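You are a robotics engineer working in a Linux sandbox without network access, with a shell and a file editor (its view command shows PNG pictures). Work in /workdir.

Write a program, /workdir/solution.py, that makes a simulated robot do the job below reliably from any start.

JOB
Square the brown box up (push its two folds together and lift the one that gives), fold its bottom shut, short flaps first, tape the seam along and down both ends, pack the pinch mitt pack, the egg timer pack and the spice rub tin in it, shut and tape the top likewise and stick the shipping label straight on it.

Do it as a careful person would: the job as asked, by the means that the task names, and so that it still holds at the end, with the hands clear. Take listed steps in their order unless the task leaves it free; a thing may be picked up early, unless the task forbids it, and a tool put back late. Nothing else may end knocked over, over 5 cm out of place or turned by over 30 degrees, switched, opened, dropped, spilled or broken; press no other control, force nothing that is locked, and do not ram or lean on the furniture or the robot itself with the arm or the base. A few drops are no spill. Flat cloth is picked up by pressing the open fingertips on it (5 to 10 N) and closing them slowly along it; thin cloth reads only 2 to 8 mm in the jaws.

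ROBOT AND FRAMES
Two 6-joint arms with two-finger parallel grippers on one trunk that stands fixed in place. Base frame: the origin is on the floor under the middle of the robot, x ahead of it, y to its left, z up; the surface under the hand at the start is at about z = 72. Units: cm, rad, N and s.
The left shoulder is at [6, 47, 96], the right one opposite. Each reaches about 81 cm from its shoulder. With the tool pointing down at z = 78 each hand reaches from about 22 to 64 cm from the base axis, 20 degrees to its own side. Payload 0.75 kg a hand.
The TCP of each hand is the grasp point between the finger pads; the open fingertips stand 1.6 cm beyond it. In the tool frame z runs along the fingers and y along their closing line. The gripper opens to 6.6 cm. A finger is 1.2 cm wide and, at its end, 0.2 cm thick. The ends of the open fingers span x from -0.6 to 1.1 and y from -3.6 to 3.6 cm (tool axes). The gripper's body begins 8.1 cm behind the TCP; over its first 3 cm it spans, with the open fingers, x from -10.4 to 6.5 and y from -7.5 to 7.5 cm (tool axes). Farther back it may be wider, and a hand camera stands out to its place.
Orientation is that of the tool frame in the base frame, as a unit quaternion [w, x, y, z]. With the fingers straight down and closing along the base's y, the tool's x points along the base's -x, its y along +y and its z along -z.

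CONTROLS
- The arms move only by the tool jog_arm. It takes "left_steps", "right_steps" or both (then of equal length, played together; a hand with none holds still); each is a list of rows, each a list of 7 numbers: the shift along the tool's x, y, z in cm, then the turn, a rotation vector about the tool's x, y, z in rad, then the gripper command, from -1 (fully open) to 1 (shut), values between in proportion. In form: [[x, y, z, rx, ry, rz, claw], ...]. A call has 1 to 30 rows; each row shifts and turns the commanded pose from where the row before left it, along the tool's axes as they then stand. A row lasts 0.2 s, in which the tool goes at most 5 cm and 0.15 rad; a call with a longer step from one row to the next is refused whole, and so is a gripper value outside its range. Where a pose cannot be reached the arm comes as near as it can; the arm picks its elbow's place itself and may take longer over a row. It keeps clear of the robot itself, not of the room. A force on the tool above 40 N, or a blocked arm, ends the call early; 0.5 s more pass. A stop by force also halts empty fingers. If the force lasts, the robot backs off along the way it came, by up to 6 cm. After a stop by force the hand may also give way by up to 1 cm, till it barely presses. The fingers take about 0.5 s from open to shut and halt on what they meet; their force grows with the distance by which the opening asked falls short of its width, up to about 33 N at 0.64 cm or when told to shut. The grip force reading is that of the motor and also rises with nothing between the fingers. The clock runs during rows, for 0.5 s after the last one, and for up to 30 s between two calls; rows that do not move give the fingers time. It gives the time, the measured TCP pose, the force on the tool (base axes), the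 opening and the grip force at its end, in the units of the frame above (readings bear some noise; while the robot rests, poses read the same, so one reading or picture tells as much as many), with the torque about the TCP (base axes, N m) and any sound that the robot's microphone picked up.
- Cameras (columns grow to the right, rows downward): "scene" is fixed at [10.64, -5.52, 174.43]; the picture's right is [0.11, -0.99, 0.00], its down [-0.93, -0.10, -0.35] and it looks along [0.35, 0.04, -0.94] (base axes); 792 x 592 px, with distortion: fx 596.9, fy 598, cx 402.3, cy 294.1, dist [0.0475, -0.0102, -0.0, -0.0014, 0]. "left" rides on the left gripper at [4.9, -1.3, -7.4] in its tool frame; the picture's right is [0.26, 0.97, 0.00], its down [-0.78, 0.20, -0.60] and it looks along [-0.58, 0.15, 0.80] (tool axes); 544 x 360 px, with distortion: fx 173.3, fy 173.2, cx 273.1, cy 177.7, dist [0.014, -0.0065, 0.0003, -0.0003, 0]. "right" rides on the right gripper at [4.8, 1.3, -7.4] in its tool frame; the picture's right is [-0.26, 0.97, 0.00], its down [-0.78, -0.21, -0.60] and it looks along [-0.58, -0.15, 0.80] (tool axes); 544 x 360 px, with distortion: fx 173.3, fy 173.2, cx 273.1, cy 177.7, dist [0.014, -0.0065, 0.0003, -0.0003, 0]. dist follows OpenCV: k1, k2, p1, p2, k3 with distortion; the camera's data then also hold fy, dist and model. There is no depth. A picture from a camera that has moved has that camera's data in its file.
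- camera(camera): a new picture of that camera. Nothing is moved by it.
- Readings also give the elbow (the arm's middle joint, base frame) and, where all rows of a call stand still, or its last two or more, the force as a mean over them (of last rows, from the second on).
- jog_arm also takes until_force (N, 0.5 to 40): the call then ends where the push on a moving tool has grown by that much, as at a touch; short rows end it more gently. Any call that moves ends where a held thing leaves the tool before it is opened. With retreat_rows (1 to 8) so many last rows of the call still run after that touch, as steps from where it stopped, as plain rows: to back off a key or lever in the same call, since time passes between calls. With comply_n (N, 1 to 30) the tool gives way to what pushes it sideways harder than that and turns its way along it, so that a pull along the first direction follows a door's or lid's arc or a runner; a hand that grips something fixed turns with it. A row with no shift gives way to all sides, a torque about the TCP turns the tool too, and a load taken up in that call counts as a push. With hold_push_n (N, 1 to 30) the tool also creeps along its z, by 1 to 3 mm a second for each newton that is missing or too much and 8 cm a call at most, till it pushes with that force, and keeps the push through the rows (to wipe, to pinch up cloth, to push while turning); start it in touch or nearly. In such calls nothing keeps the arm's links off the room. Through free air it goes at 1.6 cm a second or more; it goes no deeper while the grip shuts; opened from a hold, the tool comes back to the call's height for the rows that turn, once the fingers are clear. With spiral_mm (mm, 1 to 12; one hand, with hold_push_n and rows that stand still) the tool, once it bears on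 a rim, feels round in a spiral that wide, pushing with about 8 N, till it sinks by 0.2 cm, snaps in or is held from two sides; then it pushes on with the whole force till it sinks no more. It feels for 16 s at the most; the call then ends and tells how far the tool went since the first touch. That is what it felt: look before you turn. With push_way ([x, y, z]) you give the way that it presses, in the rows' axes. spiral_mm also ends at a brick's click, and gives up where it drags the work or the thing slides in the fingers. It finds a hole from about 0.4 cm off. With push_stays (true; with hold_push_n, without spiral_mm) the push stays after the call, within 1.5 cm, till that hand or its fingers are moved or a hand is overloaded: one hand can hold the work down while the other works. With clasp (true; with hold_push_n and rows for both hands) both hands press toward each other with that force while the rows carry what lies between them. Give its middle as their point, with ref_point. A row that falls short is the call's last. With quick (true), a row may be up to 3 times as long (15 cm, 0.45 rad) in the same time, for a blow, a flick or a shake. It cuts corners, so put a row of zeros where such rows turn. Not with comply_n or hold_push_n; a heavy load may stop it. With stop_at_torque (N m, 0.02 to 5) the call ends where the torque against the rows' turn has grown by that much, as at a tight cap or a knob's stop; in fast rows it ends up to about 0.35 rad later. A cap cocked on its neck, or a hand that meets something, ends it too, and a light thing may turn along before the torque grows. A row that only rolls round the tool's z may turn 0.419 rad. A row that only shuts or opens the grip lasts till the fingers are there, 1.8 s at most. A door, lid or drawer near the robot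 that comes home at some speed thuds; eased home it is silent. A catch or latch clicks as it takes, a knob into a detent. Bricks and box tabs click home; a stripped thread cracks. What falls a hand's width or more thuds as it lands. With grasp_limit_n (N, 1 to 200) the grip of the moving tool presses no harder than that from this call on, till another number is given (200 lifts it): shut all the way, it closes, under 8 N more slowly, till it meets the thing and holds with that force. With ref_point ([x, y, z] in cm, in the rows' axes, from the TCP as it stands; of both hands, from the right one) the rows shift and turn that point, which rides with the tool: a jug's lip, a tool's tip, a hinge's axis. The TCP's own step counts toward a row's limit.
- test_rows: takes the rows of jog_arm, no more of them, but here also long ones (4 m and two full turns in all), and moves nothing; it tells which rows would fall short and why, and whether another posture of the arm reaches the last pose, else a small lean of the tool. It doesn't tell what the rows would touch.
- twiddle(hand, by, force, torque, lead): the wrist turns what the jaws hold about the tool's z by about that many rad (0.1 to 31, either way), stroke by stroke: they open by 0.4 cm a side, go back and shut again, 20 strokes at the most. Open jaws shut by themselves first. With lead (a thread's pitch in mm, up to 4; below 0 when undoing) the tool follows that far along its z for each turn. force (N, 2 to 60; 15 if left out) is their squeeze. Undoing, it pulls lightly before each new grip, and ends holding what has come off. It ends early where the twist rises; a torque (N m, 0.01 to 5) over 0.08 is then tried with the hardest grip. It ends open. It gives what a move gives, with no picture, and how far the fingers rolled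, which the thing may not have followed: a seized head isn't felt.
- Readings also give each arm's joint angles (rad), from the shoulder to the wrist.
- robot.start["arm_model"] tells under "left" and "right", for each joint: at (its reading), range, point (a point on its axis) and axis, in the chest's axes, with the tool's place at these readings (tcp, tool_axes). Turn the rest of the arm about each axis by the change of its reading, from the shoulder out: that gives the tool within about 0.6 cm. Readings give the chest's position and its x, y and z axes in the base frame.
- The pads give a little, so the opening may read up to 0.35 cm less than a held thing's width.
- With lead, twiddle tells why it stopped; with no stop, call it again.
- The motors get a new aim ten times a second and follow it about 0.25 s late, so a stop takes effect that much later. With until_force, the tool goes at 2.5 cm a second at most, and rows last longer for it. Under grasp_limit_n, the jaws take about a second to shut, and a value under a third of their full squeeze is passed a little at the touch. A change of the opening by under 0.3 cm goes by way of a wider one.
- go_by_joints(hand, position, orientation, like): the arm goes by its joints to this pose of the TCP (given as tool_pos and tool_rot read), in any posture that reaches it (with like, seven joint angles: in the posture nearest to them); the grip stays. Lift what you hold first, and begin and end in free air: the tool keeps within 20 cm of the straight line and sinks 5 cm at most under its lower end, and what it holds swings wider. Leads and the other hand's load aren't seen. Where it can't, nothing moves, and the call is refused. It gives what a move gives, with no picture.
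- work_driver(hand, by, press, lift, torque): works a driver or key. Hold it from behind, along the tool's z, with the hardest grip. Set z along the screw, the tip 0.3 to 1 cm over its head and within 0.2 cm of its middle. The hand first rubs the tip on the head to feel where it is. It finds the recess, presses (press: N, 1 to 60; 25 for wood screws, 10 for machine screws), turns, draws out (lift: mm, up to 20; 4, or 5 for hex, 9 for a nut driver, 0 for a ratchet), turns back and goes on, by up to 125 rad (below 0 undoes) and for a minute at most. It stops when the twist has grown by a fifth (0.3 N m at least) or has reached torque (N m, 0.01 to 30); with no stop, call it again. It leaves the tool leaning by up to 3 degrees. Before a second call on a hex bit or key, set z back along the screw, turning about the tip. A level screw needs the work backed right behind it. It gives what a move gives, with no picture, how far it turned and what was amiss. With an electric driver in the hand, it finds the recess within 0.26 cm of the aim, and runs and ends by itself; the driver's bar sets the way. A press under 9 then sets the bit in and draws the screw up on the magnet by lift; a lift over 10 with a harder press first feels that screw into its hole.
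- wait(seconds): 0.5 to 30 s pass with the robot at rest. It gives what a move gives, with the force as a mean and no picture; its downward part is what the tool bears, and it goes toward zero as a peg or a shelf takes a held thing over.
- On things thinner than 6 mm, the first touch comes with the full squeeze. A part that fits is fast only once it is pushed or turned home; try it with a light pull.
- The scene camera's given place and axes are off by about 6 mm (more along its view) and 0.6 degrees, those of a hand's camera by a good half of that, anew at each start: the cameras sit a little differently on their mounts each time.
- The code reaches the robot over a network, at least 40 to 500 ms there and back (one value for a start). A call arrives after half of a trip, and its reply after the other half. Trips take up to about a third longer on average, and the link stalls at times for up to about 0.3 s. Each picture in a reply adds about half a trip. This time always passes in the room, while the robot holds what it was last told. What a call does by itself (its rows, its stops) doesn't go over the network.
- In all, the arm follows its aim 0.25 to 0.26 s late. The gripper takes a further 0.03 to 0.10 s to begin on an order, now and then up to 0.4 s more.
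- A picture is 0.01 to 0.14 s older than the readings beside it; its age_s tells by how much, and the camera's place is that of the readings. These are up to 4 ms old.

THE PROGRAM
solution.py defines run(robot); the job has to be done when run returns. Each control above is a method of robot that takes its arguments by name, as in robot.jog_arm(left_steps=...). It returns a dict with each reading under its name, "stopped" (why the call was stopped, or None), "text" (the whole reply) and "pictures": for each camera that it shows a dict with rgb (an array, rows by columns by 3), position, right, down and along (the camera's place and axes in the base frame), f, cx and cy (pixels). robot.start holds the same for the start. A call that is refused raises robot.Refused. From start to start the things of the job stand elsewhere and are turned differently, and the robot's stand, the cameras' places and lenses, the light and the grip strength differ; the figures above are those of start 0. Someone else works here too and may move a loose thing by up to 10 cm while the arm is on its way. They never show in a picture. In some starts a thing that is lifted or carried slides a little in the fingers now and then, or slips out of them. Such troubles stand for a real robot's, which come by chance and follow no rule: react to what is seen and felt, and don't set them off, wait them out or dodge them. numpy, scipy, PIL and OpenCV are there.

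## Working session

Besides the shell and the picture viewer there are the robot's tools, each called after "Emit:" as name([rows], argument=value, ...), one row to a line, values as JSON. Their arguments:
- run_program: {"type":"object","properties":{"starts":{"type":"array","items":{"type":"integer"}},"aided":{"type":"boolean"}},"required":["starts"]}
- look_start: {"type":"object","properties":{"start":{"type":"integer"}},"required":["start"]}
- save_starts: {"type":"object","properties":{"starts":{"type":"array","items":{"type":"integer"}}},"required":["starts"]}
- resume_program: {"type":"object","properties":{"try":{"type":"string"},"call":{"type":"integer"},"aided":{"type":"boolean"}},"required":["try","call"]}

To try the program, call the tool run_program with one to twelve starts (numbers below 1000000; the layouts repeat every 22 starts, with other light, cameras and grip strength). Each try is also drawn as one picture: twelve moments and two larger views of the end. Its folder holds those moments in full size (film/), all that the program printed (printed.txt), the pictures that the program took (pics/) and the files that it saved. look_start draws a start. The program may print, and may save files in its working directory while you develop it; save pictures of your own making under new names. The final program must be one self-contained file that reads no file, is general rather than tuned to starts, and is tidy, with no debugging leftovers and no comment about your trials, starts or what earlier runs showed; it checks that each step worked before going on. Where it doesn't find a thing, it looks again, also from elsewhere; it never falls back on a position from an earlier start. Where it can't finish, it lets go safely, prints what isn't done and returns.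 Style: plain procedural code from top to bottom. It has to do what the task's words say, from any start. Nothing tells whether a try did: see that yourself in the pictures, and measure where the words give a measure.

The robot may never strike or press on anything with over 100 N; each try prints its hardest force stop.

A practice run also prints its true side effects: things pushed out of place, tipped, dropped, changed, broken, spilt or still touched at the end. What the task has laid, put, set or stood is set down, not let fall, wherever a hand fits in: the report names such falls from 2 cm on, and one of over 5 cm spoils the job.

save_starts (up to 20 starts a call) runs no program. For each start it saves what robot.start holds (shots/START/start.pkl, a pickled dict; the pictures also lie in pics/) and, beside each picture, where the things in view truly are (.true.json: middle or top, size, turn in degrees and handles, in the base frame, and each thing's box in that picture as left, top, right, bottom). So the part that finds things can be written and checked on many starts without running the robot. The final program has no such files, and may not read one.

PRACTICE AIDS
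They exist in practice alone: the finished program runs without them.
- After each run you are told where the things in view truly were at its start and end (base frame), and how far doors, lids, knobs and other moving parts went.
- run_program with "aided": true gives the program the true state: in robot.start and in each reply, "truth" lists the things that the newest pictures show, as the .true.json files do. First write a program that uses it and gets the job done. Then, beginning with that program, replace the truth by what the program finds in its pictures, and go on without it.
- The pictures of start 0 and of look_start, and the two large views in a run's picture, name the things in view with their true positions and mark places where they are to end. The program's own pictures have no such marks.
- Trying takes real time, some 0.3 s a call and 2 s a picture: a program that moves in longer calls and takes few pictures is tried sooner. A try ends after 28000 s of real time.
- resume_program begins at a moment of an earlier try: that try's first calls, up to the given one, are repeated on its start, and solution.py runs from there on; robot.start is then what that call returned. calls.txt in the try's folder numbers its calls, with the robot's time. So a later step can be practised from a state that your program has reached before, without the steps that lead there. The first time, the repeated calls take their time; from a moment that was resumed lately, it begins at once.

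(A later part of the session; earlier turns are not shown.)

```bash
cd /workdir && cat src/40_flat.py src/45_survey.py src/50_square.py
```

```text
# ---------------------------------------------------------------- the flat box, and measuring the arms against it

def flat_edges():
    """The edges of the flat box's upper layer: x from the lower long wall's middle toward the right fold."""
    edges = []
    for s in (1, -1):
        for a, b, outward in (((-11.6, 12.8), (3.6, 12.8), (0, 1)), ((4.4, 13.15), (27.6, 13.15), (0, 1)),
                              ((-11.7, 5.5), (-11.7, 12.6), (-1, 0)), ((27.7, 5.5), (27.7, 13), (1, 0)),
                              ((3.72, 5.5), (3.72, 12.6), (1, 0)), ((4.28, 5.5), (4.28, 12.6), (-1, 0))):
            ends = [(x, y * s, np.interp(x, (-12, 4), (0.78, 1.3))) for x, y in (a, b)]
            edges.append((*ends, (outward[0], outward[1] * s, 0)))
    return edge_points(edges)


FLAT = flat_edges()


def flat_shape(place):
    points, tangents, outward = FLAT @ rz(place[2]).T
    return points + V(place[0], place[1], TABLE), tangents, outward, lambda cam: np.ones(len(points), bool)


def search_flat(cam):
    """The place (x, y, heading) where a card-coloured rectangle of the flat box's size shows best."""
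    colour, free = card_mask(cam, 0.45), uncovered(cam)
    vote = np.where(free > 0, 2 * colour - 1, 0).astype(np.float32)
    kernel = np.full((32, 46), -1.0, np.float32)
    kernel[3:-3, 3:-3] = 0.5
    u, v = np.meshgrid(np.arange(-55, 56.0), np.arange(-45, 46.0))
    best = (-np.inf, None)
    for heading in np.radians(np.arange(-135, -44, 3)):
        grid = np.stack([u, v, 0 * u], -1) @ rz(heading).T + V(40, -20, TABLE + 1)
        score = cv2.matchTemplate(sample(vote, project(cam, grid)), kernel, cv2.TM_CCORR)
        i, j = np.unravel_index(score.argmax(), score.shape)
        middle = (grid[i + 15, j + 22] + grid[i + 16, j + 23]) / 2 - 8 * rz(heading)[:, 0]
        best = max(best, (score[i, j], (middle[0], middle[1], heading)), key=lambda entry: entry[0])
    return V(*best[1])


def camera_against_flat(cam, place):
    """How a camera's given pose has to be shifted and turned to see the flat box at this place."""
    hand, best = cam['name'] != 'scene', None
    for reaches in ((8, 5, 3, 2, 2), (18, 12, 8, 5, 3, 2, 2), (32, 24, 16, 10, 6, 3, 2, 2)):
        _, errors, hits, share, information = fit_edges([cam], lambda _: flat_shape(place), [], [], card_mask,
                                                        reaches, (1.5, 0.06) if hand else (1.5, 0.015))
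        if best is None or hits > best[0]:
            best = hits, share, nudged(cam, errors[0]), information
        if share > 0.85:
            break
    hits, share, real, information = best
    if hits < 70 or share < 0.6:
        return None
    given = cam['given']
    R = sum(np.outer(real[k], given[k]) for k in ('right', 'down', 'along'))
    shift = real['position'] - given['pivot'] - R @ (given['position'] - given['pivot'])
    floor = np.diag(np.repeat((0.15, 0.004) if hand else (0.03, 0.0005), 3) ** 2)
    weight = np.linalg.cholesky(np.linalg.inv(np.linalg.inv(information) + floor)).T
    return dict(name=cam['name'], joints=given.get('joints'), pivot=given['pivot'], place=place,
                shift=shift, turn=R, weight=weight)


ERROR_SPREAD = np.r_[np.radians([0.8, 0.8, 1.2, 2.5, 0.8, 1.8]), [0.6] * 3, [0.018] * 3, [0.2] * 3, [0.005] * 3]


def calibrate(views, place):
    """Finds the box's place and the errors of both arms and the scene camera that agree with all views."""
    spread = np.r_[[20, 20, 1], ERROR_SPREAD, ERROR_SPREAD, [0.5] * 3, [0.008] * 3]
    start = np.r_[place, np.zeros(42)]

    def misses(x):
        out = [(x - start) / spread]
        for view in views:
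            R = rz(x[2] - view['place'][2])
            pivot = R @ (view['pivot'] + view['shift'] - V(*view['place'][:2], 0)) + V(x[0], x[1], 0)
            if view['name'] == 'scene':
                model = x[39:]
            else:
                model = hand_error(view['name'], view['joints'], x[3:21] if view['name'] == 'left' else x[21:39])
            miss = view['weight'] @ np.r_[pivot - view['pivot'] - model[:3], rotvec(R @ view['turn']) - model[3:]]
            out.append(miss / (1 + miss @ miss / 40) ** 0.25)
        return np.concatenate(out)

    guess = np.r_[place, S['error']['left'], S['error']['right'], S.get('scene error', np.zeros(6))]
    x = least_squares(misses, guess, x_scale=spread, max_nfev=12).x
    S['error'], S['scene error'] = {'left': x[3:21], 'right': x[21:39]}, x[39:]
    return x[:3]


VIEWS = {'right': (((-4, -6, 24), 0.3), ((0, -22, 18), 0.0), ((-2, -18, 18), 1.6), ((-13, -6, 20), 1.7),
                   ((-2, 6, 22), 0.2), ((-4, -2, 22), -1.4)),
         'left': (((-6, 18, 24), 0.3), ((2, 26, 17), 0.0), ((0, 24, 18), 1.6), ((-12, 20, 20), 1.5),
                  ((-10, 14, 18), -1.4), ((2, 28, 26), -1.2))}


def survey():
    """Finds the flat box and looks at it from several postures of each arm, which tells the arms' errors."""
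    scene = prepared('scene', S['robot'].start['pictures']['scene'])
    place = fit_edges([scene], flat_shape, search_flat(scene), (3, 3, 0.1), card_mask, (12, 8, 5, 3, 2))[0]
    views = [view for view in [camera_against_flat(scene, place)] if view]
    S['pictures'] = [scene]
    for hand in HANDS:
        park(HANDS[hand == 'left'])
        for offset, roll in VIEWS[hand]:
            middle = V(place[0], place[1], TABLE) + 8 * rz(place[2])[:, 0]
            p = middle + offset
            p[0] = np.clip(p[0], 28, 44)
            for _ in range(8):
                q = pointing(hand, p, middle, roll)
                if q is not None and q[2] > 0.6:
                    break
                p = p + 3 * unit((shoulder(hand) - p) * V(0.3, 1, 0))
            travel(hand, q)
            S['pictures'].append(look(hand))
            view = camera_against_flat(S['pictures'][-1], place)
            if view:
                views.append(view)
                place = calibrate(views, place)
    S['flat'] = place
    return views




# ---------------------------------------------------------------- squaring the box up
# The flat box's place is the middle of its lower long wall, and the heading from its left fold to its right one.

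TIP_CORNERS = V(*[(x, y, 1.6) for x in (-0.35, 0.85) for y in (-0.2, 0.2)])


def from_shoulder(hand, point, lean, roll=0):
    """Tool axes that lean from the hand's shoulder toward a point."""
    toward = unit((point - shoulder(hand)) * V(1, 1, 0))
    return frame(leaning(toward, lean), np.cross(UP, toward)) @ rz(np.radians(roll))


def drag_flat(place, goal):
    """Presses on the flat box with both hands and drags it to another place."""
    def way(hand, style):
        side, lean, roll = style
        spots = []
        for k in range(7):
            middle, along, across = box_axes(place + (goal - place) * k / 6)
            spots.append(middle + along * (4.5 + 14.5 * SIDE[hand]) + across * side + UP * (1.35 + 0.2 * SIDE[hand]))
        R = from_shoulder(hand, spots[3], lean, roll)
        return [at_tip(spot, R) for spot in [spots[0] + UP * 5] + spots + [spots[-1] + UP * 5]]

    ways = {}
    for hand in HANDS:
        styles = [(side, lean, roll) for side in (0, 4, -4, 9, -9) for lean in (25, 35, 45, 12) for roll in (0, 60, -60)]
        style, q = choose(hand, lambda style: way(hand, style), styles, ['table', 'box'], 0)
        ways[hand] = way(hand, style)
        travel(hand, q, 0)
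    move(**both(lambda hand: shifted(ways[hand][1], UP * 0.8)), step=1.5)
    settle(*HANDS)
    pull = {hand: unit(way[-2][0] - way[1][0]) for hand, way in ways.items()}

    def pressed(hand, tool, drag):
        return pressing(hand, tool, tool[0] + tool[1][:, 2] * 1.6, pull[hand] * drag - UP * 6)

    move(**both(lambda hand: pressed(hand, ways[hand][1], 0)), step=0.5)
    show('pressed')
    note(move(**both(lambda hand: [pressed(hand, tool, 3) for tool in ways[hand][1:-1]]), step=0.8, rest=2))
    show('dragged')
    move(**both(lambda hand: [ways[hand][-2], ways[hand][-1]]), step=1)


def ridge(angle):
    """Where the right fold is, along the box and above the table, when the end walls stand at this angle."""
    return 12 + 16 * cosd(angle), 0.4 + 16 * sind(angle)


def hook(place, style, x, z):
    """The right hand, 5 cm open, with its outer fingertip at a point and the other one above the box."""
    lean, side, offset = style
    middle, along, across = box_axes(place)
    return at_tip(middle + along * x + across * offset + UP * z, frame(leaning(-along, lean), along * side), 2.5 * side)


def anchor(place, style, x, z):
    """The shut left hand with its foremost corner so far along the box and its lowest one so high."""
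    lean, azimuth, roll, offset = style
    middle, along, across = box_axes(place)
    toward = rz(place[2] + np.radians(azimuth))[:, 0]
    R = frame(leaning(toward, lean), np.cross(UP, toward)) @ rz(np.radians(roll))
    corners = TIP_CORNERS @ R.T
    foremost = corners[(corners @ along).argmax()]
    return middle + along * x + across * offset + UP * z - V(*foremost[:2], corners[:, 2].min()), R


def anchor_style(place):
    """The best way to set the left hand against its fold, and how steeply the wall may rise beside it."""
    middle, along, _ = box_axes(place)
    blocks, best, body = room(['table', 'box']), (-np.inf, None, 0), hand_points('left', 0)
    for style in itertools.product((22, 30, 38, 44), (0, 20, -20, 40, -40), range(0, 360, 30), (0, 3, -3)):
        p, R = anchor(place, style, -12.9, 0)
        corners, points = (np.split(np.vstack([TIP_CORNERS, body[body[:, 2] < 0]]) @ R.T + p - middle, [4]))
        inward, up = points @ along + 12.9, points[:, 2]
        steepest = np.degrees(np.arctan2(up, inward))[np.hypot(inward, up) < 17.5].min()
        merit = min(steepest - 95, 0) - 0.04 * abs(style[1]) - 0.6 * abs(style[3])
        if corners[(corners @ along).argmax(), 2] < 0.5 and up.min() > 1 and merit > best[0]:
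            score = ease('left', from_above((p, R), 6), blocks, 0)[0]
            if score > 0.15:
                best = max(best, (merit - 15 * max(0, 0.7 - score), style, steepest), key=lambda entry: entry[0])
    note('   anchor', best)
    if best[1] is None:
        raise Trouble('the left hand cannot get at the fold of the box')
    return best[1:]


def flat_points(place, angles=(2,)):
    """Points round the box as it lies on its side with its end walls at these angles."""
    points = []
    for angle in angles:
        x, z = ridge(angle)
        corners = V((-12.3, 0.4), (12, 0.4), (x, z), (x - 24, z), (-12.3, 0.4))
        points += [(u, v, w) for a, b in zip(corners, corners[1:]) for u, w in np.linspace(a, b, 6, endpoint=False)
                   for v in (-13.2, -6.6, 0, 6.6, 13.2)]
    return V(*points) @ rz(place[2]).T + V(place[0], place[1], TABLE)


def flat_berth(place):
    """The nearest place where the flat box has room to open and both hands have room at its folds."""
    around, things = room(['table', 'box']), [one for name in SIZES for one in S['room'][name]]
    least = min(0.5, clearance(flat_points(place), around))

    def merit(goal):
        middle, along, across = box_axes(goal)
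        left = middle - along * 12 + UP * 0.5
        margins = [(66 - np.linalg.norm((left - shoulder('left'))[:2])) / 4, (22 - abs(np.degrees(goal[2]) + 87)) / 10,
                   clearance(left[None], S['room']['tray']) / 3, clearance(left[None], things) / 8,
                   clearance((middle + along * 28 - across * 2 + UP)[None], S['room']['gun']) / 5]
        if min(margins) > 0:
            margins.append(clearance(flat_points(goal, (2, 60, 100, 135)), around) / 1.5)
        return min(1, *margins) - 0.008 * np.linalg.norm((goal - place) * V(1, 1, 20))

    goals = [V(x, y, np.radians(heading)) for x in range(34, 45, 2) for y in range(-26, -3) for heading in (-96, -90, -84, -78)]
    for goal in sorted(goals, key=merit, reverse=True):
        if merit(goal) < merit(place) + 0.15:
            return place
        if min(clearance(flat_points(place + (goal - place) * k / 5), around) for k in range(1, 5)) > least - 0.4:
            note('   berth', goal, np.degrees(goal[2]), merit(goal), merit(place))
            return goal
    return place


def square_up(place):
    """Pushes the two folds together, lifts the right one, and bends the walls past upright so that they stay up."""
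    along = box_axes(place)[1]
    stance, steepest = anchor_style(place)

    def lifting_way(style):
        return from_above(hook(place, style, 28.8, 0), 7) + [hook(place, style, *ridge(angle)) for angle in range(10, 136, 25)]

    styles = [(lean, side, offset) for offset in (0, -3, 3) for lean in (13, 9) for side in (-1, 1)]
    style, q = choose('right', lifting_way, styles, ['table', 'box'], 5)

    def folds(out, left, right):
        return dict(left=anchor(place, stance, -12 - out, left), right=hook(place, style, 28 + out, right))

    travel('right', q, 5)
    travel('left', ease('left', from_above(folds(0.9, 0, 0)['left'], 6), room(['table', 'box']), 0)[1], 0)
    move(**folds(0.9, 1.5, 1.8), step=1.5)
    settle(*HANDS)
    move(**folds(0.9, -0.5, -0.5), step=0.4, rest=2)
    show('touch')
    floor = [pose(hand)[0][2] - tool[0][2] for hand, tool in folds(0.9, 0, 0).items()]
    note(floor)
    move(**folds(0.9, floor[0] + 0.12, floor[1] + 0.9), step=0.4, rest=2)
    settle(*HANDS, within=0.1)
    move(**folds(-0.2, floor[0] + 0.12, floor[1] + 0.9), step=0.3)
    th('near')
    move(right=[hook(place, style, 26, floor[1] + 0.9), hook(place, style, 25.2, 5)], step=0.4)
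    th('lift')
    inward = (aim('right')[1].T @ -along).tolist()
    note(move(right=aim('right'), rest=10, hold_push_n=13, push_way=inward)); th('push')
    note(move(right=shifted(aim('right'), UP * 9), step=0.35, rest=2, hold_push_n=13, push_way=inward)); th('rise')
    note(move(right=aim('right'), rest=15, hold_push_n=7, push_way=inward)); th('ease')
    take_stock('right', -along * 8)
    shift = (pose('left')[0] - folds(0, 0, 0)['left'][0]) @ along
    note('shift', shift)
    S['sq'] = stance, steepest, style, floor, shift; checkpoint('popped')
    square_rest(place)


def square_rest(place):
    along = box_axes(place)[1]
    stance, steepest, style, floor, shift = S['sq']

    def bend(angles, newtons):
        for angle in angles:
            x, z = ridge(angle)
            tool = hook(place, style, x + shift, z + floor[1])
            note(move(right=pressing('right', tool, tool[0], -UP * newtons), step=0.5) or '', end='')
            bear_up('right', gain=0.6, reach=2.6)

    upright = steepest - 5
    bend(np.linspace(68, upright, 4), 3); th('upright')
    bend([upright], 11); show('pressed', ['right'])
    move(left=[shifted(aim('left'), along * x + UP * z) for x, z in ((-1, 1), (-3, 9), (-14, 16))], step=2); th('left off')
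    bend(np.arange(upright + 5, 108, 5), 11); th('105')
    bend((112, 119, 126, 132), 6); th('132')
    S['robot'].wait(seconds=8)
    relax('right')
    move(right=[hook(place, style, ridge(a)[0] + shift, ridge(a)[1] + up) for a, up in ((120, 0.3), (105, 0.8), (90, 2), (84, 7))], step=1)
    take_stock('right'); th('done')
```

```bash
cd /workdir && cat src/55_box.py src/60_gun.py src/65_pack.py
```

```text
# ---------------------------------------------------------------- turning the box and creasing its flaps

LONG, WIDE, HIGH, FLAP = 12.4, 8.4, 5.05, 8.2  # half the outer length, width and wall height; a flap's length


def box_axes(place):
    """The box's middle on the table, its long axis (to the right) and its cross axis (away from the robot)."""
    along = rz(place[2])[:, 0]
    return V(place[0], place[1], TABLE), along, np.cross(UP, along)


def both(way):
    """The arguments of move for a function that gives each hand's way."""
    return {hand: way(hand) for hand in HANDS}


def wall_grasp(hand, style, point, heading, swing, out):
    """An open hand with one fingertip so far out from a point and the other, which keeps the wall square, a little more."""
    lean, offset, side = style
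    along = rz(heading)[:, 0]
    outward = along * SIDE[hand]
    radial = UP * cosd(swing + offset) + np.cross(UP, along) * sind(swing + offset)
    spread = np.cross(radial, along)
    R = turn(np.cross(spread, outward), 3) @ frame(-outward * cosd(lean) - radial * sind(lean), side * SIDE[hand] * spread)
    return at_tip(point + outward * out, R, -3.4 * side * SIDE[hand])


def quarter_turn(place, goal, half, start, end, near, low=0.0):
    """Clasps the box from both sides, lets it swing near side up as it rises, and sets it down at goal.

    The clasped walls are half from its middle. start and end tell how far it reaches below the middle before
    and after; the fingertips are that much nearer and lower than the middle, so that it hangs straight under them.
    """
    def stop(angle, lift, out):
        at = place + (goal - place) * angle / 90
        middle, _, across = box_axes(at)
        height = (start - low) * cosd(angle) + (end + near) * sind(angle)
        point = middle - across * np.interp(angle, (0, 90), (near, low)) + UP * (height + lift)
        return point, at[2], angle - 45, half + 0.4 + out

    top = np.hypot(start - low, end + near) - end - near + 1.5
    stops = [stop(0, 0, 2), stop(0, 0, -1.3)] + [stop(angle, 1.5, -1.3) for angle in range(10, 61, 10)]
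    stops += [stop(75, top + 0.3, -1.3), stop(90, top, -1.3), stop(90, -0.2, -1.3), stop(90, -0.2, 2.5)]
    styles = [(lean, offset, side) for lean in (40, 48, 32, 24) for offset in (0, -12, 12) for side in (1, -1)]
    ways = {}
    for hand in HANDS:
        def way(style):
            return [wall_grasp(hand, style, *stop) for stop in stops]
        style, q = choose(hand, way, styles, ['box'], 6.6)
        travel(hand, q, 6.6)
        ways[hand] = way(style)
    settle(*HANDS)
    for i, j, step in ((1, 2, 0.6), (2, 5, 1), (5, 8, 1), (8, 10, 1), (10, 11, 0.6), (11, 12, 0.6)):
        move(**both(lambda hand: ways[hand][i:j]), step=step, twist=0.1)
        show('turn'); state('turn%d' % j)


def slide_box(stops, rim):
    """Pinches a long flap with the right hand and slides the box from the first of these places through the others."""
    def pinch(at, side, height=0.0):
        middle, _, across = box_axes(at)
        return middle - across * 8.2 + UP * (rim + FLAP - 1.6 + height), frame(-UP, side * across)

    places = [a + (b - a) * k / 8 for a, b in zip(stops, stops[1:]) for k in range(1, 9)]

    def way(side):
        return [pinch(stops[0], side, 5), pinch(stops[0], side)] + [pinch(at, side) for at in places] + [pinch(stops[-1], side, 5)]

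    side, q = choose('right', way, (1, -1), ['box'], 5.0)
    travel('right', q, 5.0)
    settle('right')
    move(right=way(side)[1], step=1.2)
    set_grip('right', 0)
    move(right=way(side)[2:-1], step=1.0, twist=0.08)
    set_grip('right', 4.0)
    move(right=way(side)[-1], step=1.5)


def fold(place, rim, short):
    """Folds the short or the long pair of flaps, one with each hand, and holds them till the creases have set.

    The short flaps are bent well past shut, so that they stay down; the long ones come back to half shut.
    On these the fingertips slide toward the hinges as they push, which presses the box on the table.
    """
    middle, along, across = box_axes(place)
    opening = 2.0 if short else 3.0
    angles = (0, 15, 30, 45, 60, 90, 120, 155) if short else (0, 6, 12, 18, 24, 30, 37, 45, 55, 65, 77, 91)

    def pushing(hand, side, angle, off=0.0):
        outward = (along if short else -across) * SIDE[hand]
        flap, face = UP * cosd(angle) - outward * sind(angle), outward * cosd(angle) + UP * sind(angle)
        radius = 4.2 if short else np.interp(angle, (0, 12, 45, 90), (7.2, 6.5, 5.5, 5.8))
        R = frame(leaning(-outward, np.interp(angle, (0, 150), (50, 15)) if short else 45), np.cross(outward, UP) * side)
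        hinge = middle + (outward * 12 + UP * (rim - 0.6) if short else outward * 8 + UP * (rim - 0.2))
        return at_tip(hinge + flap * radius + face * (0.75 + off), R)

    def way(hand, side):
        return [shifted(pushing(hand, side, 0, 3), UP * 4), pushing(hand, side, 0, 2)] + [pushing(hand, side, a) for a in angles]

    sides = {}
    for hand in HANDS:
        sides[hand], q = choose(hand, lambda side: way(hand, side), (1, -1), ['box'], opening)
        travel(hand, q, opening)
    move(**both(lambda hand: way(hand, sides[hand])[1]), step=1.5)
    settle(*HANDS)
    for last, angle in zip(angles[:1] + angles, angles):
        move(**both(lambda hand: [pushing(hand, sides[hand], a) for a in np.linspace(last, angle, 4)[1:]]), step=0.6)
        if angle in (24, 45, 65, 90, angles[-1]): show('fold%d' % angle); state('')
        bear_up(*HANDS, reach=0 if short else np.interp(angle, (37, 55, 75), (3.3, 1.0, 0)))
    relax(*HANDS)
    S['robot'].wait(seconds=30)
    back = (135, 115, 95, 75) if short else (75, 55, 40)
    move(**both(lambda hand: [pushing(hand, sides[hand], angle) for angle in back] + [pushing(hand, sides[hand], back[-1], 11 if short else 5)]), step=1.5)
# ---------------------------------------------------------------- the tape gun
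# Its axes: u from the handle to the head, v to the left and w up, as it lies on the table.

ROLLER, ROLL = V(14.15, -5.05, 0), V(3.6, 0.8, 0)
GUN_TO_TOOL = frame(-UP, V(0, 1, 0))
SHALLOW, DEEP = at_tip(V(-4.5, -1.7, -2.45), GUN_TO_TOOL)[0], V(-5.2, -1.7, -3.9)  # the TCP in the two grips


def gun_points():
    angles = np.linspace(0, 2 * np.pi, 16, endpoint=False)
    ring = np.stack([np.cos(angles), np.sin(angles), 0 * angles], 1)
    return np.vstack([ROLLER + 1.2 * ring + V(0, 0, w) for w in (-2.9, 2.6)] + [ROLL + 5.5 * ring + V(0, 0, w) for w in (-2.5, 2.5)]
                     + [[(u, v, w) for v in (-2.8, -0.6) for u, w in ((-3.5, -2.9), (-15.3, -1.5), (-15.3, 1.5))]])


GUN = gun_points()


def gun_tool(roller, G):
    """The tool pose that puts the held gun's roller at a point, with the gun's axes G."""
    return roller + G @ (S['gun grip'] - ROLLER), G @ GUN_TO_TOOL


def carry_gun(grip):
    S['gun grip'] = grip
    S['held']['right'] = (GUN - grip) @ GUN_TO_TOOL
    S['weight']['right'] = (V(3, -0.5, 0) - grip) @ GUN_TO_TOOL, UP * 4.0


def upright(heading, lean):
    """The gun's axes when it stands on its roller and leans toward a level heading (rad), the way it is drawn."""
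    way = rz(heading)[:, 0]
    u, w = -UP * cosd(lean) - way * sind(lean), np.cross(UP, way)
    return np.column_stack([u, np.cross(w, u), w])


def roll_over(place, grip):
    """Tool poses that roll the gun up from its side, its head resting on the table, and then lift it upright."""
    G0, way = rz(place[2]), []
    p = V(place[0], place[1], TABLE) + G0 @ ((grip + V(0, 0.2, 0)) * V(1, 1, 0))
    solid = np.vstack([GUN - grip, (hand_points('right', 1.5) + V(0, 0, 0.45)) @ GUN_TO_TOOL.T])
    for angle in range(0, 91, 10):
        G = G0 @ turn((1, 0, 0), angle) @ turn((0, 0, 1), -np.interp(angle, (45, 90), (0, 20)))
        way.append((p - UP * (solid @ G.T)[:, 2].min() - G0[:, 1] * 3 * angle / 90, G @ GUN_TO_TOOL))
    return way + [(way[-1][0] + UP * 17 + G0[:, 0] * 6, upright(place[2] + np.pi, 20) @ GUN_TO_TOOL)]


def take_gun(place):
    way = roll_over(place, SHALLOW)
    travel('right', ease('right', [shifted(way[0], UP * 7)] + way)[1], 5.0)
    move(right=shifted(way[0], UP * 3), step=1.5)
    settle('right')
    move(right=way[0], step=1)
    settle('right')
    set_grip('right', 0)
    del S['room']['gun']
    move(right=way[1:-1], step=1, twist=0.08)
    carry_gun(SHALLOW)
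    move(right=[way[-1], shifted(way[-1], V(-2, 8, 8))], step=1.5, twist=0.1)


def deepen_grip():
    """The left hand holds the gun while the right takes it deeper in its fingers, where it cannot twist."""
    G, roller = upright(np.pi, 10), V(36, -10, 99)
    travel('right', gun_tool(roller, G))
    settle('right')
    grasp = roller + G @ (V(-11.8, -1.7, 0) - ROLLER), frame(G[:, 2], -G[:, 1])
    travel('left', shifted(grasp, -G[:, 2] * 8), 5.0)
    move(left=grasp, step=1.5)
    settle('left')
    set_grip('left', 0)
    show('both')
    del S['weight']['right']
    S['gun grip'] = DEEP
    set_grip('right', 3.6)
    move(right=gun_tool(roller, G), step=1)
    settle('right')
    set_grip('right', 0)
    carry_gun(DEEP)
    set_grip('left', 5)
    move(left=shifted(grasp, -G[:, 2] * 12), step=2)


def lay_gun(place):
    way = roll_over(place, S['gun grip'])[::-1]
    above = shifted(way[0], V(-2, 8, 8))
    travel('right', ease('right', [above] + way)[1])
    move(right=[way[0], shifted(way[1], UP * 0.5)], step=1.5, twist=0.1)
    move(right=[shifted(tool, UP * 0.3) for tool in way[2:-1]] + way[-1:], step=1, twist=0.08)
    show('laid', ['right'])
    del S['weight']['right'], S['held']['right']
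    set_grip('right', 2.6)
    set_grip('right', 5)
    move(right=shifted(way[-1], UP * 9), step=1.5)
    note_gun(place)


def note_gun(place):
    G, middle = rz(place[2]), V(place[0], place[1], TABLE + 2.9)
    S['room']['gun'] = [block(middle + G @ ROLL, (11, 4.6, 5.8), G @ rz(angle)) for angle in np.radians((0, 45, 90, 135))]
    S['room']['gun'] += [block(middle + G @ V(-8.5, -1.7, -0.7), (13.6, 2.4, 4.4), G), block(middle + G @ V(11, -3, 0), (9, 6.6, 5.8), G)]


# ---------------------------------------------------------------- taping

def pinning_ways(place, top):
    """Two ways for the open left hand: down astride the near part of the seam, and from there over to the left flap."""
    middle, along, across = box_axes(place)

    def ways(style):
        first, second, dip = style

        def tool(near, left, height, angle, lean=50):
            back = -along * cosd(angle) + across * sind(angle)
            return at_tip(middle - along * near + across * left + UP * (top + height), frame(leaning(-back, lean), np.cross(back, UP)))

        return ([tool(6, 0, height, first) for height in (8, 2.5, 0)],
                [tool(6, 0, 4, first), tool(6, 9, 4, first, dip), tool(3, 11, 4, 60, dip), tool(0, 5.8, 3, second), tool(0, 5.8, 0, second)])

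    styles = [(first, second, dip) for dip in (30, 50) for second in (90, 100, 80) for first in (25, 18, 33)]
    style, q = choose('left', lambda style: sum(ways(style), []), styles, ['box'], 6.6)
    return (q, *ways(style))


def press_left(tool, newtons):
    move(left=pressing('left', tool, tool[0] + tool[1][:, 2] * 1.6, -UP * newtons), step=0.5)


def tape(place, top):
    """Draws the tape up the far end, along the seam and down the near end, and cuts it there."""
    middle, along, across = box_axes(place)

    def roller_at(near, height, lean, toward=0.0, upward=0.0):
        point = middle - along * near + UP * (top + height)
        return pressing('right', gun_tool(point, upright(place[2] + np.pi, lean)), point, -along * toward + UP * upward)

    def draw(*stops, step=0.5, rest=1):
        r = move(right=[roller_at(*stop) for stop in stops], step=step, twist=0.06, rest=rest)
        p, R = pose('right'); roller = p + R @ GUN_TO_TOOL @ (ROLLER - S['gun grip']) - middle
        note(str(stops[-1]), r or '', '[%d] roller a %.2f z %.2f y %.2f' % (H['n'], -roller @ along, roller[2] - top, roller @ across), 'F', force('right').round(), 'T', V(*S['reading']['right_wrist_torque']), gap('right'))
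        return -roller @ along, roller[2] - top

    draw((-18, 9, 5), step=2)
    q, astride, aside = pinning_ways(place, top)
    travel('left', q, 6.6)
    settle('left')
    move(left=astride[1], step=0.7)
    press_left(astride[2], 14)
    draw((-16, -4.5, 5), step=1)
    settle('right')
    checkpoint('ready')
    draw((-13.6, -4.5, 5), (-13.6, -4.5, 5, 6), rest=2)
    lag = -0.8 - draw((-13.6, -0.8, 5, 6, 2))[1]
    draw((-13.4, 0.2 + lag, 5, 5, 2), (-12.9, 1.0 + lag, 8, 4, 2), (-12.3, 1.6 + lag, 12, 1.5, 2), (-11.5, 1.6 + lag, 15, 0.5))
    draw((-11.5, 1.2, 15, 0.5, -11), (-2, 1.2, 15, 0.5, -11))
    move(left=aside[:-1], grips={'left': 3.0}, step=2)
    settle('left')
    press_left(aside[-1], 15)
    draw((10.5, 1.2, 25, 0.5, -11), (11.5, 1.2, 30, 0.5, -7))
    draw((12.8, 0.7, 40, 0, -3), (13.6, -0.5, 50))
    draw((13.6, -1, 50, -6), (13.6, -5.5, 50, -6, -1))
    draw((13.6, -5.5, 34, -3))
    draw((17, -5, 30), (18, 5, 20), step=1)
    move(left=shifted(aim('left'), across * 8 + UP * 10), step=2)


# ---------------------------------------------------------------- packing
# A thing's place is x, y, the heading of its long side and the height of its foot.

SIZES = {'spice rub tin': V(5.6, 5.6, 4.0), 'egg timer pack': V(7.5, 5.0, 3.6), 'pinch mitt pack': V(10.5, 5.2, 4.0)}
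# Where each goes: how far across the box, how high, and the hand's lean. They stay clear of the short flaps' swing.
BERTHS = {'spice rub tin': (-3.8, 0.6, 29), 'egg timer pack': (3.8, 0.6, 28), 'pinch mitt pack': (-0.3, 4.5, 8)}


def note_thing(name, place):
    S['room'][name] = [block((place[0], place[1], place[3] + SIZES[name][2] / 2), SIZES[name], rz(place[2]))]


def thing_points(name, place):
    grid = V(*[(x, y, z) for x in (-0.5, 0, 0.5) for y in (-0.5, 0, 0.5) for z in (0, 1)])
    return grid * SIZES[name] @ rz(place[2]).T + place[[0, 1, 3]]


def thing_grasp(name, place, lean):
    """The tool pose that holds a thing by its long sides, the hand leaning toward the thing's heading."""
    toward = rz(place[2])[:, 0]
    return at_tip(V(place[0], place[1], place[3] + SIZES[name][2] - 2.1), frame(leaning(-toward, lean), np.cross(toward, UP)))


def from_above(tool, height=9):
    return [shifted(tool, UP * height), tool]


def turns_of(name):
    """The turns after which a thing has the same outline."""
    return np.radians(range(0, 360, 30) if name == 'spice rub tin' else (0, 180))


def best_grasp(hand, name, place, leans):
    """The ease, the turn and the lean of the best way for a hand to take a thing."""
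    blocks = room([name])
    return max((ease(hand, from_above(thing_grasp(name, place + V(0, 0, by, 0), lean)), blocks, 6.6)[0] - 0.002 * abs(lean), by, lean)
               for by in turns_of(name) for lean in leans)


def take_thing(hand, name, place, leans):
    """Picks a thing up. Returns the lean of the hand."""
    score, by, lean = best_grasp(hand, name, place, leans)
    if score <= 0:
        raise Trouble('the %s hand cannot get at the %s' % (hand, name))
    tool = thing_grasp(name, place + V(0, 0, by, 0), lean)
    travel(hand, ease(hand, from_above(tool), room([name]), 6.6)[1], 6.6)
    move(**{hand: shifted(tool, UP * 3.5)}, step=1.5)
    settle(hand, within=0.12)
    move(**{hand: tool}, step=1)
    show('at thing', [hand])
    set_grip(hand, 0)
    del S['room'][name]
    S['held'][hand] = (thing_points(name, place) - tool[0]) @ tool[1]
    move(**{hand: shifted(tool, UP * 8)}, step=1.5)
    show('lifted', [hand])
    return lean


def set_thing(hand, name, place, lean, height=9):
    """Sets the held thing down, coming from a height."""
    way = from_above(thing_grasp(name, place + V(0, 0, 0, 0.15), lean), height)
    travel(hand, ease(hand, way)[1])
    settle(hand)
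    move(**{hand: shifted(way[1], UP * 1.5)}, step=1.5)
    move(**{hand: way[1]}, step=0.5)
    show('set', [hand]); state('set', 'scene', hand)
    del S['held'][hand]
    set_grip(hand, 6.6)
    move(**{hand: way[0]}, step=1.5)


def relay_place(name, place):
    """A free place where the left hand can set a thing down and the right can take it, and the left hand's lean."""
    blocks = room([name])
    leans = {lean: best_grasp('left', name, place, [lean])[0] for lean in (0, 15, 30, 42, -15)}
    best = (0, None, None)
    for x, y in sorted(((x, y) for x in range(30, 49, 3) for y in range(-15, 13, 3)), key=lambda p: np.hypot(p[0] - 36, p[1] + 2)):
        for heading in np.radians(range(0, 360, 30)):
            spot = V(x, y, heading, TABLE)
            if clearance(thing_points(name, spot), room([name, 'table'])) < 1.5:
                continue
            takes = best_grasp('right', name, spot, [BERTHS[name][2]])[0]
            for lean, picks in leans.items():
                if min(takes, picks) > best[0] + 0.03:
                    sets = ease('left', from_above(thing_grasp(name, spot, lean)), blocks, 6.6)[0]
                    best = max(best, (min(takes, picks, sets), spot, lean), key=lambda entry: entry[0])
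        if best[0] > 0.48:
            break
    note('   relay', name, best)
    if best[1] is None:
        raise Trouble('there is no place to pass the %s on' % name)
    return best[1:]


def berth(name, box):
    """A thing's place in the box. The hand leans toward the box's middle."""
    middle, _, across = box_axes(box)
    side, height, _ = BERTHS[name]
    return V(*(middle + across * side)[:2], box[2] - np.sign(side) * np.pi / 2, TABLE + height)
```

```bash
cd /workdir && ls dev && cat dev/mk.sh dev/harness.py dev/load.py dev/L dev/LS 2>/dev/null
```

```text
L
LS
base0.py
base1.py
cal.pkl
e1.py
e10.py
e11.py
e12.py
e13.py
e14.py
e15.py
e16.py
e17.py
e18.py
e19.py
e2.py
e20.py
e21.py
e22.py
e23.py
e24.py
e25.py
e26.py
e27.py
e28.py
e29.py
e3.py
e30.py
e31.py
e32.py
e33.py
e34.py
e35.py
e36.py
e37.py
e38.py
e39.py
e4.py
e40.py
e41.py
e42.py
e43.py
e5.py
e6.py
e7.py
e8.py
e9.py
gunlib.py
harness.py
kin.py
lay.py
load.py
mk.sh
mont.py
plot.py
t10.py
t11.py
t12.py
t13.py
t14.py
t15.py
t16.py
t17.py
t18.py
t19.py
t2.py
t20.py
t21.py
t22.py
t23.py
t24.py
t25.py
t26.py
t27.py
t28.py
t29.py
t3.py
t30.py
t4.py
t5.py
t6.py
t7.py
t8.py
t9.py
t_kin.py
tab.py
tapehead.py
vis0.py
x.py
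#!/bin/bash
# mk.sh experiment.py [checkpoint.pkl]
cd /workdir; cat src/*.py dev/harness.py $1 > solution.py
if [ -n "$2" ]; then echo "RESUME = '/workdir/$2'" >> solution.py; else echo "RESUME = None" >> solution.py; fi
echo "CALL = ${3:-0}" >> solution.py
python3 -m py_compile solution.py
# ======== development harness ========
import pickle, sys, traceback, time
np.set_printoptions(precision=2, suppress=True, linewidth=170)
LOG = open('log.txt', 'w'); H = dict(n=0, pic=0, truth={})
def note(*a, **k): print(*a, file=LOG, **k); LOG.flush()
class Proxy:
    def __init__(s, r): s.r = r; s.start = r.start; s.Refused = r.Refused
    def __getattr__(s, k):
        def f(**a):
            r = getattr(s.r, k)(**a); H['n'] += 1
            if r.get('truth'): H['truth'] = {t['name']: t for t in r['truth']}
            if k == 'camera':
                H['pic'] = H['n']; H['last'] = r['pictures'][a['camera']]
                pickle.dump((H['last'], H['truth'], {x: y for x, y in S['reading'].items() if x not in ('pictures', 'text')}, S['error'], S.get('scene error')), open('%03d_%s.pkl' % (H['n'], a['camera']), 'wb'))
                cv2.imwrite('%03d_%s.png' % (H['n'], a['camera']), H['last']['rgb'][:, :, ::-1])
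            else:
                x = [l for l in r['text'].split('\n') if not l.startswith(('clock', 'left_', 'right_', 'chest', 'left joints', 'right joints', 'truth', 'stops so'))]
                if x: note('   call', H['n'], [l[:200] for l in x])
            return r
        return f
def show(tag='', hands=HANDS):
    for h in hands:
        p, R = pose(h); a = aim(h)
        note('%s [%d] %s tip' % (tag, H['n'], h[0]), tip(h), 'lag', p - a[0], np.round(np.degrees(rotvec(R @ a[1].T))), 'F', np.round(force(h)), 'T', V(*S['reading'][h + '_wrist_torque']), 'gap', gap(h), S['reading'][h + '_grip_force'])
def state(tag, *cams):
    T = {}
    for c in cams or ('scene',):
        S['robot'].camera(camera=c); T.update(H['truth'])
    o = ' '.join('%s:%.0f' % (''.join(w[0] for w in n.split()[2:]), t['now']) for n, t in sorted(T.items()) if 'now' in t)
    b = T.get('brown box'); note('# %s [%d] t%.0f' % (tag, H['n'], S['reading']['clock']), o, '|', b and (b['centre'], b['yaw'], b['tilt']))
    H['T'] = T
    return T
def checkpoint(name):
    d = {k: v for k, v in S.items() if k not in ('robot', 'reading', 'pictures')}
    pickle.dump((H['n'], d), open('cp_%s.pkl' % name, 'wb')); note('CHECKPOINT', name, H['n']); print('CP', name, H['n'])
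def run(robot):
    begin(Proxy(robot))
    H['truth'] = {t['name']: t for t in robot.start.get('truth') or []}
    if RESUME:
        H['n'], d = pickle.load(open(RESUME, 'rb')); S.update(d); H['n'] = CALL or H['n']
    try:
        experiment()
    except Exception:
        note(traceback.format_exc()); print(traceback.format_exc()[-600:])
def true_box(T=None):
    T = T or H['T']
    def pairs():
        g = lambda n: V(*T['brown box ' + n]['centre']) if 'brown box ' + n in T else None
        l, r, b, f = g('left wall'), g('right wall'), g('back wall'), V(*T['brown box']['centre']) if 'brown box' in T else None
        if l is not None and r is not None: return (l + r) / 2, np.arctan2(*(r - l)[1::-1])
        if b is not None and f is not None: return (b + f) / 2, np.radians(T['brown box']['yaw'])
    if pairs() is None:
        for c in ('left', 'right'):
            S['robot'].camera(camera=c); T.update(H['truth'])
    c, a = pairs(); note('   true box', c, np.degrees(a).round(1))
    return V(c[0], c[1], a)
_play = play; H['data'] = []
def play(paths, rest=1, **options):
    r = _play(paths, rest, **options)
    if not r:
        for h in paths:
            q = joints(h); H['data'].append((h, nearest_posture(h, *S['sent'][h], q), q, V(*S['reading'][h + '_ft_force']), V(*S['reading'][h + '_wrist_torque'])))
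        pickle.dump(H['data'], open('data.pkl', 'wb'))
    return r
def true_room(T):
    for n in SIZES:
        t = T[n]; note_thing(n, V(*t['centre'][:2], np.radians(t['yaw']), 72.4))
    t = T['prize tray']; S['room']['tray'] = [block(t['centre'], t['size'], rz(np.radians(t['yaw'])))]
    t = T['shipping label']; h = np.radians(t['yaw'] + 90); S['room']['feeder'] = [block(V(*t['centre']) + rz(h)[:, 0] * 2.6 - UP * 3.8, (11.8, 12, 7.5), rz(h))]
    if 'red tape gun' in T: t = T['red tape gun']; note_gun(V(*t['centre'][:2], np.radians(t['yaw'])))
    t = T.get('box leaflet')
    if t: S['room']['leaflet'] = [block(t['centre'], t['size'], rz(np.radians(t['yaw'])))]
def th(tag):
    T = state(tag); show(tag)
import glob,pickle,json,sys,time
for f in sorted(glob.glob('/workdir/src/*.py')): exec(compile(open(f).read(),f,'exec'))
np.set_printoptions(precision=2, suppress=True, linewidth=170)
def TT(st):
    T={}
    for s in (st,(st+22)%44):
        if s>39: continue
        for c in ('left','right','scene'):
            for t in json.load(open(f'/workdir/shots/{s}/pics/000_{c}.true.json'))['things']: T.setdefault(t['name'],t)
    return T
class FakeRobot: pass
def fake(st):
    r=FakeRobot(); r.start=pickle.load(open(f'/workdir/shots/{st}/start.pkl','rb')); S.clear(); begin(r); return r
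def shot(path):
    pic,T,rd,err,se=pickle.load(open(path,'rb')); S.update(reading=rd,error=err)
    if se is not None: S['scene error']=se
    return prepared(path.split('_')[-1][:-4],pic),T
def rectify(cam,origin,a,b,ar,br,k=30):
    u,v=np.meshgrid(np.arange(ar[0],ar[1],1/k),np.arange(br[1],br[0],-1/k))
    im=cv2.remap(cam['rgb'],*[np.ascontiguousarray(x) for x in np.moveaxis(project(cam,origin+u[...,None]*a+v[...,None]*b).astype(np.float32),-1,0)],cv2.INTER_CUBIC)[:,:,::-1].copy()
    for x in range(int(np.ceil(ar[0])),int(ar[1])+1):
        for y in range(int(np.ceil(br[0])),int(br[1])+1):
            cv2.circle(im,(int((x-ar[0])*k),int((br[1]-y)*k)),2 if x%5==0 and y%5==0 else 1,(255,255,0) if x%5==0 or y%5==0 else (0,200,0),-1)
        if x%5==0: cv2.putText(im,str(x),(int((x-ar[0])*k),12),0,0.45,(255,0,0))
    for y in range(int(np.ceil(br[0])),int(br[1])+1):
        if y%5==0: cv2.putText(im,str(y),(0,int((br[1]-y)*k)),0,0.45,(255,0,0))
    return im
def note(*a): pass
def true_flat(T):
    if 'brown box' in T: b=T['brown box']; return V(*b['centre'][:2],np.radians(b['yaw']))
    scene=prepared('scene',S['robot'].start['pictures']['scene'])
    return fit_edges([scene], flat_shape, search_flat(scene), (3, 3, 0.1), card_mask, (12, 8, 5, 3, 2))[0]
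def true_room(T):
    for n in SIZES:
        t=T[n]; note_thing(n,V(*t['centre'][:2],np.radians(t['yaw']),72.4))
    if 'prize tray' in T:
        t=T['prize tray']; S['room']['tray']=[block(t['centre'],t['size'],rz(np.radians(t['yaw'])))]
    t=T['shipping label']; h=np.radians(t['yaw']+90); S['room']['feeder']=[block(V(*t['centre'])+rz(h)[:,0]*2.6-UP*3.8,(11.8,12,7.5),rz(h))]
    if 'red tape gun' in T: t = T['red tape gun']; note_gun(V(*t['centre'][:2], np.radians(t['yaw'])))
    t=T.get('box leaflet')
    if t: S['room']['leaflet']=[block(t['centre'],t['size'],rz(np.radians(t['yaw'])))]
    else: del S['room']['leaflet']
def RUN(st): return sorted(glob.glob(f'/workdir/runs/*_start{st}/truth.pk'))[-1][:-9]
def TR(st): return pickle.load(open(RUN(st)+'/truth.pk','rb'))
HAVE=sorted({int(f.split('start')[1].split('/')[0]) for f in glob.glob('/workdir/runs/*/truth.pk')})
#!/bin/bash
cd /workdir; R=$(ls -d runs/* | tail -1); echo $R; cut -c1-${1:-170} $R/log.txt
#!/bin/bash
/workdir/dev/L 400 | sed -E 's/ (bbf|btf|fbf|ftf|lbf|ltf|rbf|rtf):-?[0-9]+//g; s/T \[[^]]*\]//; s/  +/ /g; s/np.float64//' | cut -c1-${1:-200}
```

```bash
cd /workdir && for n in 33 34 35 37 38 39 41 42 43; do echo "=== e$n"; cat dev/e$n.py; done; cat dev/mont.py; nproc; free -g
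```

```text
=== e33
def boxblock(place, size=(24.8, 16.8, 18.5), off=0): S['room']['box'] = [block(V(*place[:2], 72 + size[2] / 2) + off * rz(place[2])[:, 0], size, rz(place[2]))]
def experiment():
    place = V(37.6, -11.8, np.radians(-4)); gun = V(42.2, -50.3, np.radians(-7)); boxblock(place)
    S['room']['tray'] = [block((41.4, 23.9, 74.2), (17, 29, 4.4), rz(np.radians(43)))]
    move(left=shifted(aim('left'), V(0, 8, 10)), step=2); park('left'); lay_gun(gun); checkpoint('laid')
    goal = V(41, -16, 0); q = V(0, 0, -np.pi / 2)
    quarter_turn(place + q, goal + q, WIDE, HIGH + FLAP + 0.1, LONG, 8, 1.35); checkpoint('end')
    boxblock(goal, (18.6, 16.8, 24.8), -4)
    quarter_turn(goal + q, V(38, -20, 0) + q, WIDE, LONG, HIGH + 0.4, 3.5); checkpoint('up')
=== e34
def boxblock(place, size=(24.8, 16.8, 18.7), off=0): S['room']['box'] = [block(V(*place[:2], 72 + size[2] / 2) + off * rz(place[2])[:, 0], size, rz(place[2]))]
def true_thing(name):
    T = state('find', 'scene', 'left', 'right'); t = T[name]; note('   ', name, t['centre'], t['yaw'], t['tilt'])
    return V(*t['centre'][:2], np.radians(t['yaw']), t['foot_top_z'][0])
def experiment():
    box = V(38, -20.05, np.radians(-1)); boxblock(box)
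    S['room']['tray'] = [block((41.4, 23.9, 72), (17, 29, 1), rz(np.radians(43)))]
    S['room']['feeder'] = [block((69.2, 18.7, 75.7), (12, 12, 7.5))]
    for n, p in (('pinch mitt pack', (47.5, 17.2, .68)), ('egg timer pack', (41.4, 23.9, .75)), ('spice rub tin', (35.2, 30.6, .75))): note_thing(n, V(*p, 72.4))
    move(left=shifted(aim('left'), V(0, 3, 4)), right=shifted(aim('right'), V(0, -3, 4)))
    park('right'); park('left')
    for name in SIZES:
        place = true_thing(name)
        spot, lean = relay_place(name, place)
        take_thing('left', name, place, [lean]); set_thing('left', name, spot, lean); note_thing(name, spot); park('left')
        place = true_thing(name)
        take_thing('right', name, place, [BERTHS[name][2]])
        set_thing('right', name, berth(name, box), BERTHS[name][2], 21 - BERTHS[name][1])
        t = state('packed', 'scene', 'right').get(name); note('   packed', berth(name, box), t)
        park('right')
    checkpoint('packed')
=== e35
def boxblock(place, size=(24.8, 16.8, 18.7), off=0): S['room']['box'] = [block(V(*place[:2], 72 + size[2] / 2) + off * rz(place[2])[:, 0], size, rz(place[2]))]
def tb():
    p = true_box(); return V(p[0], p[1], wrap(2 * p[2] + 1.5) / 2 - 0.75)
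def experiment():
    box = V(38, -20.05, np.radians(-1)); park('left')
    slide_box([box, V(38, -16, np.radians(-45)), V(38, -14, np.radians(-88))], 10.5); state('slid'); box = tb(); boxblock(box); checkpoint('slid')
    fold(box, 10.5, True); state('short', 'scene', 'right'); box = tb(); boxblock(box); checkpoint('short'); park('left')
    slide_box([box, V(39, -14, 0), V(39, -11, 0)], 10.5); state('slid'); box = tb(); boxblock(box)
    fold(box, 10.5, False); state('long'); box = tb(); boxblock(box, (24.8, 16.8, 16.5)); checkpoint('long')
    park('left'); take_gun(V(42.5, -50.2, np.radians(-7))); deepen_grip(); checkpoint('deep'); state('deep')
=== e37
def experiment():
    place = V(38.85, -11.8, np.radians(-0.9)); top = 10.55
    middle, along, across = box_axes(place)
    p, R = pose('right'); G = R @ GUN_TO_TOOL.T
    carry_gun(G.T @ (p - V(*state('g')['red tape gun']['centre']))); note(S['gun grip'])
    tape(place, top); state('taped', 'scene', 'left'); checkpoint('taped')
    S['room']['box'] = [block(V(*place[:2], 77.3), (24.8, 16.8, 10.6), rz(place[2]))]
    park('left'); lay_gun(V(42.5, -50.2, np.radians(-7))); checkpoint('laid')
    travel('right', pointing('right', V(56, -22, 88), middle + along * 12 + UP * 6, 0), 6.6)
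    state('done', 'scene', 'right'); true_box(); park('right')
    travel('left', pointing('left', V(52, 18, 92), V(64, 18, 79), 0), 6.6); state('label', 'left'); checkpoint('label')
=== e38
def label_grasp(point, heading, style):
    swing, tilt, side = style
    ahead = rz(heading + np.radians(swing))[:, 0]
    return at_tip(point, frame(ahead * cosd(tilt) - UP * sind(tilt), UP * side))
def lab(tag, *cams):
    T = state(tag, *cams); t = T.get('shipping label'); show(tag, ['left']); note('    label', t and (t['centre'], t['size'], t['yaw'], t['tilt'], t['foot_top_z']), 'feeder', T.get('label feeder', {}).get('centre'))
def experiment():
    h = np.radians(7); f = rz(h)[:, 0]; c = V(66.6, 18.4, 79.5)
    seen = V(*project.__globals__['V'](-0.75, 0.35, 0)) @ rz(h).T * 0.5
    g = label_grasp(c - f * 4.3 + seen, h, (-30, 20, 1)); z = g[1][:, 2]
    travel('left', shifted(g, -z * 5), 2.6); settle('left'); lab('before', 'scene', 'left')
    move(left=g, step=0.8); settle('left'); lab('at', 'scene', 'left')
    set_grip('left', 0); lab('shut', 'scene', 'left'); checkpoint('pinched')
    move(left=shifted(g, -f * 3 + UP * 1), step=0.5); lab('3', 'scene')
    move(left=shifted(g, -f * 7 + UP * 3), step=0.5); lab('7', 'scene')
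    move(left=shifted(g, -f * 14 + UP * 8), step=1); lab('14', 'scene', 'left')
    g = label_grasp(V(34.5, -8, 89), np.radians(-0.7), (-30, 20, 1))
    move(left=g, step=2); lab('over', 'scene', 'left'); checkpoint('over')
=== e39
def label_grasp(point, heading, style):
    swing, tilt, side = style
    return at_tip(point, rz(heading) @ ry(np.radians(tilt)) @ frame(rz(np.radians(swing))[:, 0], UP * side))
def lab(tag, *cams):
    T = state(tag, *cams); t = T.get('shipping label'); show(tag, ['right' if tag[0] == 'p' else 'left']); note('    label', t and (t['centre'], t['yaw'], t['tilt'], t['foot_top_z']), 'box', T.get('brown box', {}).get('centre'))
def experiment():
    place = V(38.85, -11.85, np.radians(-0.7)); top = 10.5
    middle, along, across = box_axes(place); spot = middle + across * 3.8 + UP * top; style = (-30, 22, 1)
    def held(h): return label_grasp(spot + along * (5.7 - np.sqrt(10.2 ** 2 - h * h)) + UP * h, place[2] + np.radians(2), style)
    move(left=held(7), step=1); settle('left'); lab('7', 'scene')
    move(left=[held(h) for h in (6, 5, 4)], step=0.4); lab('4', 'scene')
    move(left=[held(h) for h in (3, 2, 1, 0.6)], step=0.4); lab('0.6', 'scene'); checkpoint('down')
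    R = frame(leaning(across, 25), across * 0 + along)
    def presser(a, h): return at_tip(spot + along * a + UP * h, R)
    travel('right', presser(2.5, 5), 2.5); settle('right')
    move(right=pressing('right', presser(2.5, 0), spot + along * 2.5, -UP * 7), step=0.6); lab('pressed', 'scene'); checkpoint('pinned')
    set_grip('left', 1.0); lab('open', 'scene')
    move(left=shifted(aim('left'), -along * 1.5 + UP * 0.3), step=0.3); lab('back1.5', 'scene')
    move(left=shifted(aim('left'), -along * 2.5 + UP * 0.5), step=0.3); lab('back4', 'scene')
    move(left=shifted(aim('left'), -along * 2 + across * 8 + UP * 6), step=1); lab('away', 'scene')
    move(right=presser(2.5, 6)); lab('p up', 'scene'); checkpoint('loose')
    move(right=presser(-3.5, 2)); move(right=pressing('right', presser(-3.5, 0), spot - along * 3.5, -UP * 7), step=0.6)
    move(right=presser(-3.5, 8)); lab('p up2', 'scene')
=== e41
def experiment():
    views = survey(); note('views', len(views), S['flat'], np.degrees(S['flat'][2]))
    park('left'); look('scene'); T = dict(H['truth'])
    for f in sorted(__import__('glob').glob('*.pkl')):
        if f[0].isdigit():
            for k, v in pickle.load(open(f, 'rb'))[1].items(): T.setdefault(k, v)
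    checkpoint('survey')
    def close(hand, target, offs):
        for off, roll in offs:
            p = target + V(*off)
            for _ in range(8):
                q = pointing(hand, p, target, roll)
                if q is not None and q[2] > 0.6: break
                p = p + 3 * unit((shoulder(hand) - p) * V(1, 1, 0))
            try:
                travel(hand, q); look(hand); T.update(H['truth'])
            except Trouble as e: note('trouble', e)
    o, ex, ey = box_axes(S['flat'])
    g = V(*T['red tape gun']['centre']) if 'red tape gun' in T else o + ex * 38
    close('right', g, [((-3, 0, 18), 0.0), ((-3, 6, 16), 1.5)])
    close('left', V(*T['egg timer pack']['centre']), [((-4, 3, 18), 0.0), ((-2, -4, 15), 1.2)])
    close('left', V(*T['shipping label']['centre']), [((-14, 3, 12), 0.0)])
    park('right'); look('scene'); T.update(H['truth'])
    pickle.dump(T, open('truth.pk', 'wb'))
=== e42
def experiment():
    true_room(pickle.load(open(RESUME.replace('cp_survey.pkl', 'truth.pk'), 'rb')))
    flat = S['flat']; goal = flat_berth(flat)
    if goal is not flat:
        drag_flat(flat, goal); park('right'); T = state('dragged')
        cams = [look('scene'), look('left')]; flat = fit_edges(cams, flat_shape, goal, (3, 3, 0.1), card_mask, (12, 8, 5, 3, 2), (0.1, 0.002))[0]; note(flat, np.degrees(flat[2]))
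    S['flat'] = flat; checkpoint('flat')
    square_up(flat); checkpoint('squared')
=== e43
def experiment():
    square_up(S['flat']); checkpoint('squared')
import cv2,sys,numpy as np
# usage: mont.py cols scale files...
cols=int(sys.argv[1]); sc=float(sys.argv[2])
import glob,os
if os.path.exists('/workdir/view/v.png'): os.remove('/workdir/view/v.png')
fs=[g+('@'+a.split('@')[1] if '@' in a else '') for a in sys.argv[3:] for g in sorted(glob.glob(a.split('@')[0]))]
ims=[]
for f in fs:
    crop=None
    if '@' in f: f,c=f.split('@'); crop=list(map(int,c.split(',')))
    im=cv2.imread(f)
    if crop: im=im[crop[1]:crop[3],crop[0]:crop[2]]
    im=cv2.resize(im,None,fx=sc,fy=sc,interpolation=cv2.INTER_CUBIC if sc>1 else cv2.INTER_AREA)
    cv2.putText(im,f.split('/')[-1][:-4],(3,12),0,0.45,(0,255,255),1); ims.append(im)
H=max(i.shape[0] for i in ims);W=max(i.shape[1] for i in ims)
rows=(len(ims)+cols-1)//cols
o=np.zeros((rows*H,cols*W,3),np.uint8)
for k,i in enumerate(ims): o[k//cols*H:k//cols*H+i.shape[0],k%cols*W:k%cols*W+i.shape[1]]=i
cv2.imwrite('/workdir/view/v.png',o)
2
               total        used        free      shared  buff/cache   available
Mem:               3           0           3           0           0           3
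Swap:              0           0           0
```

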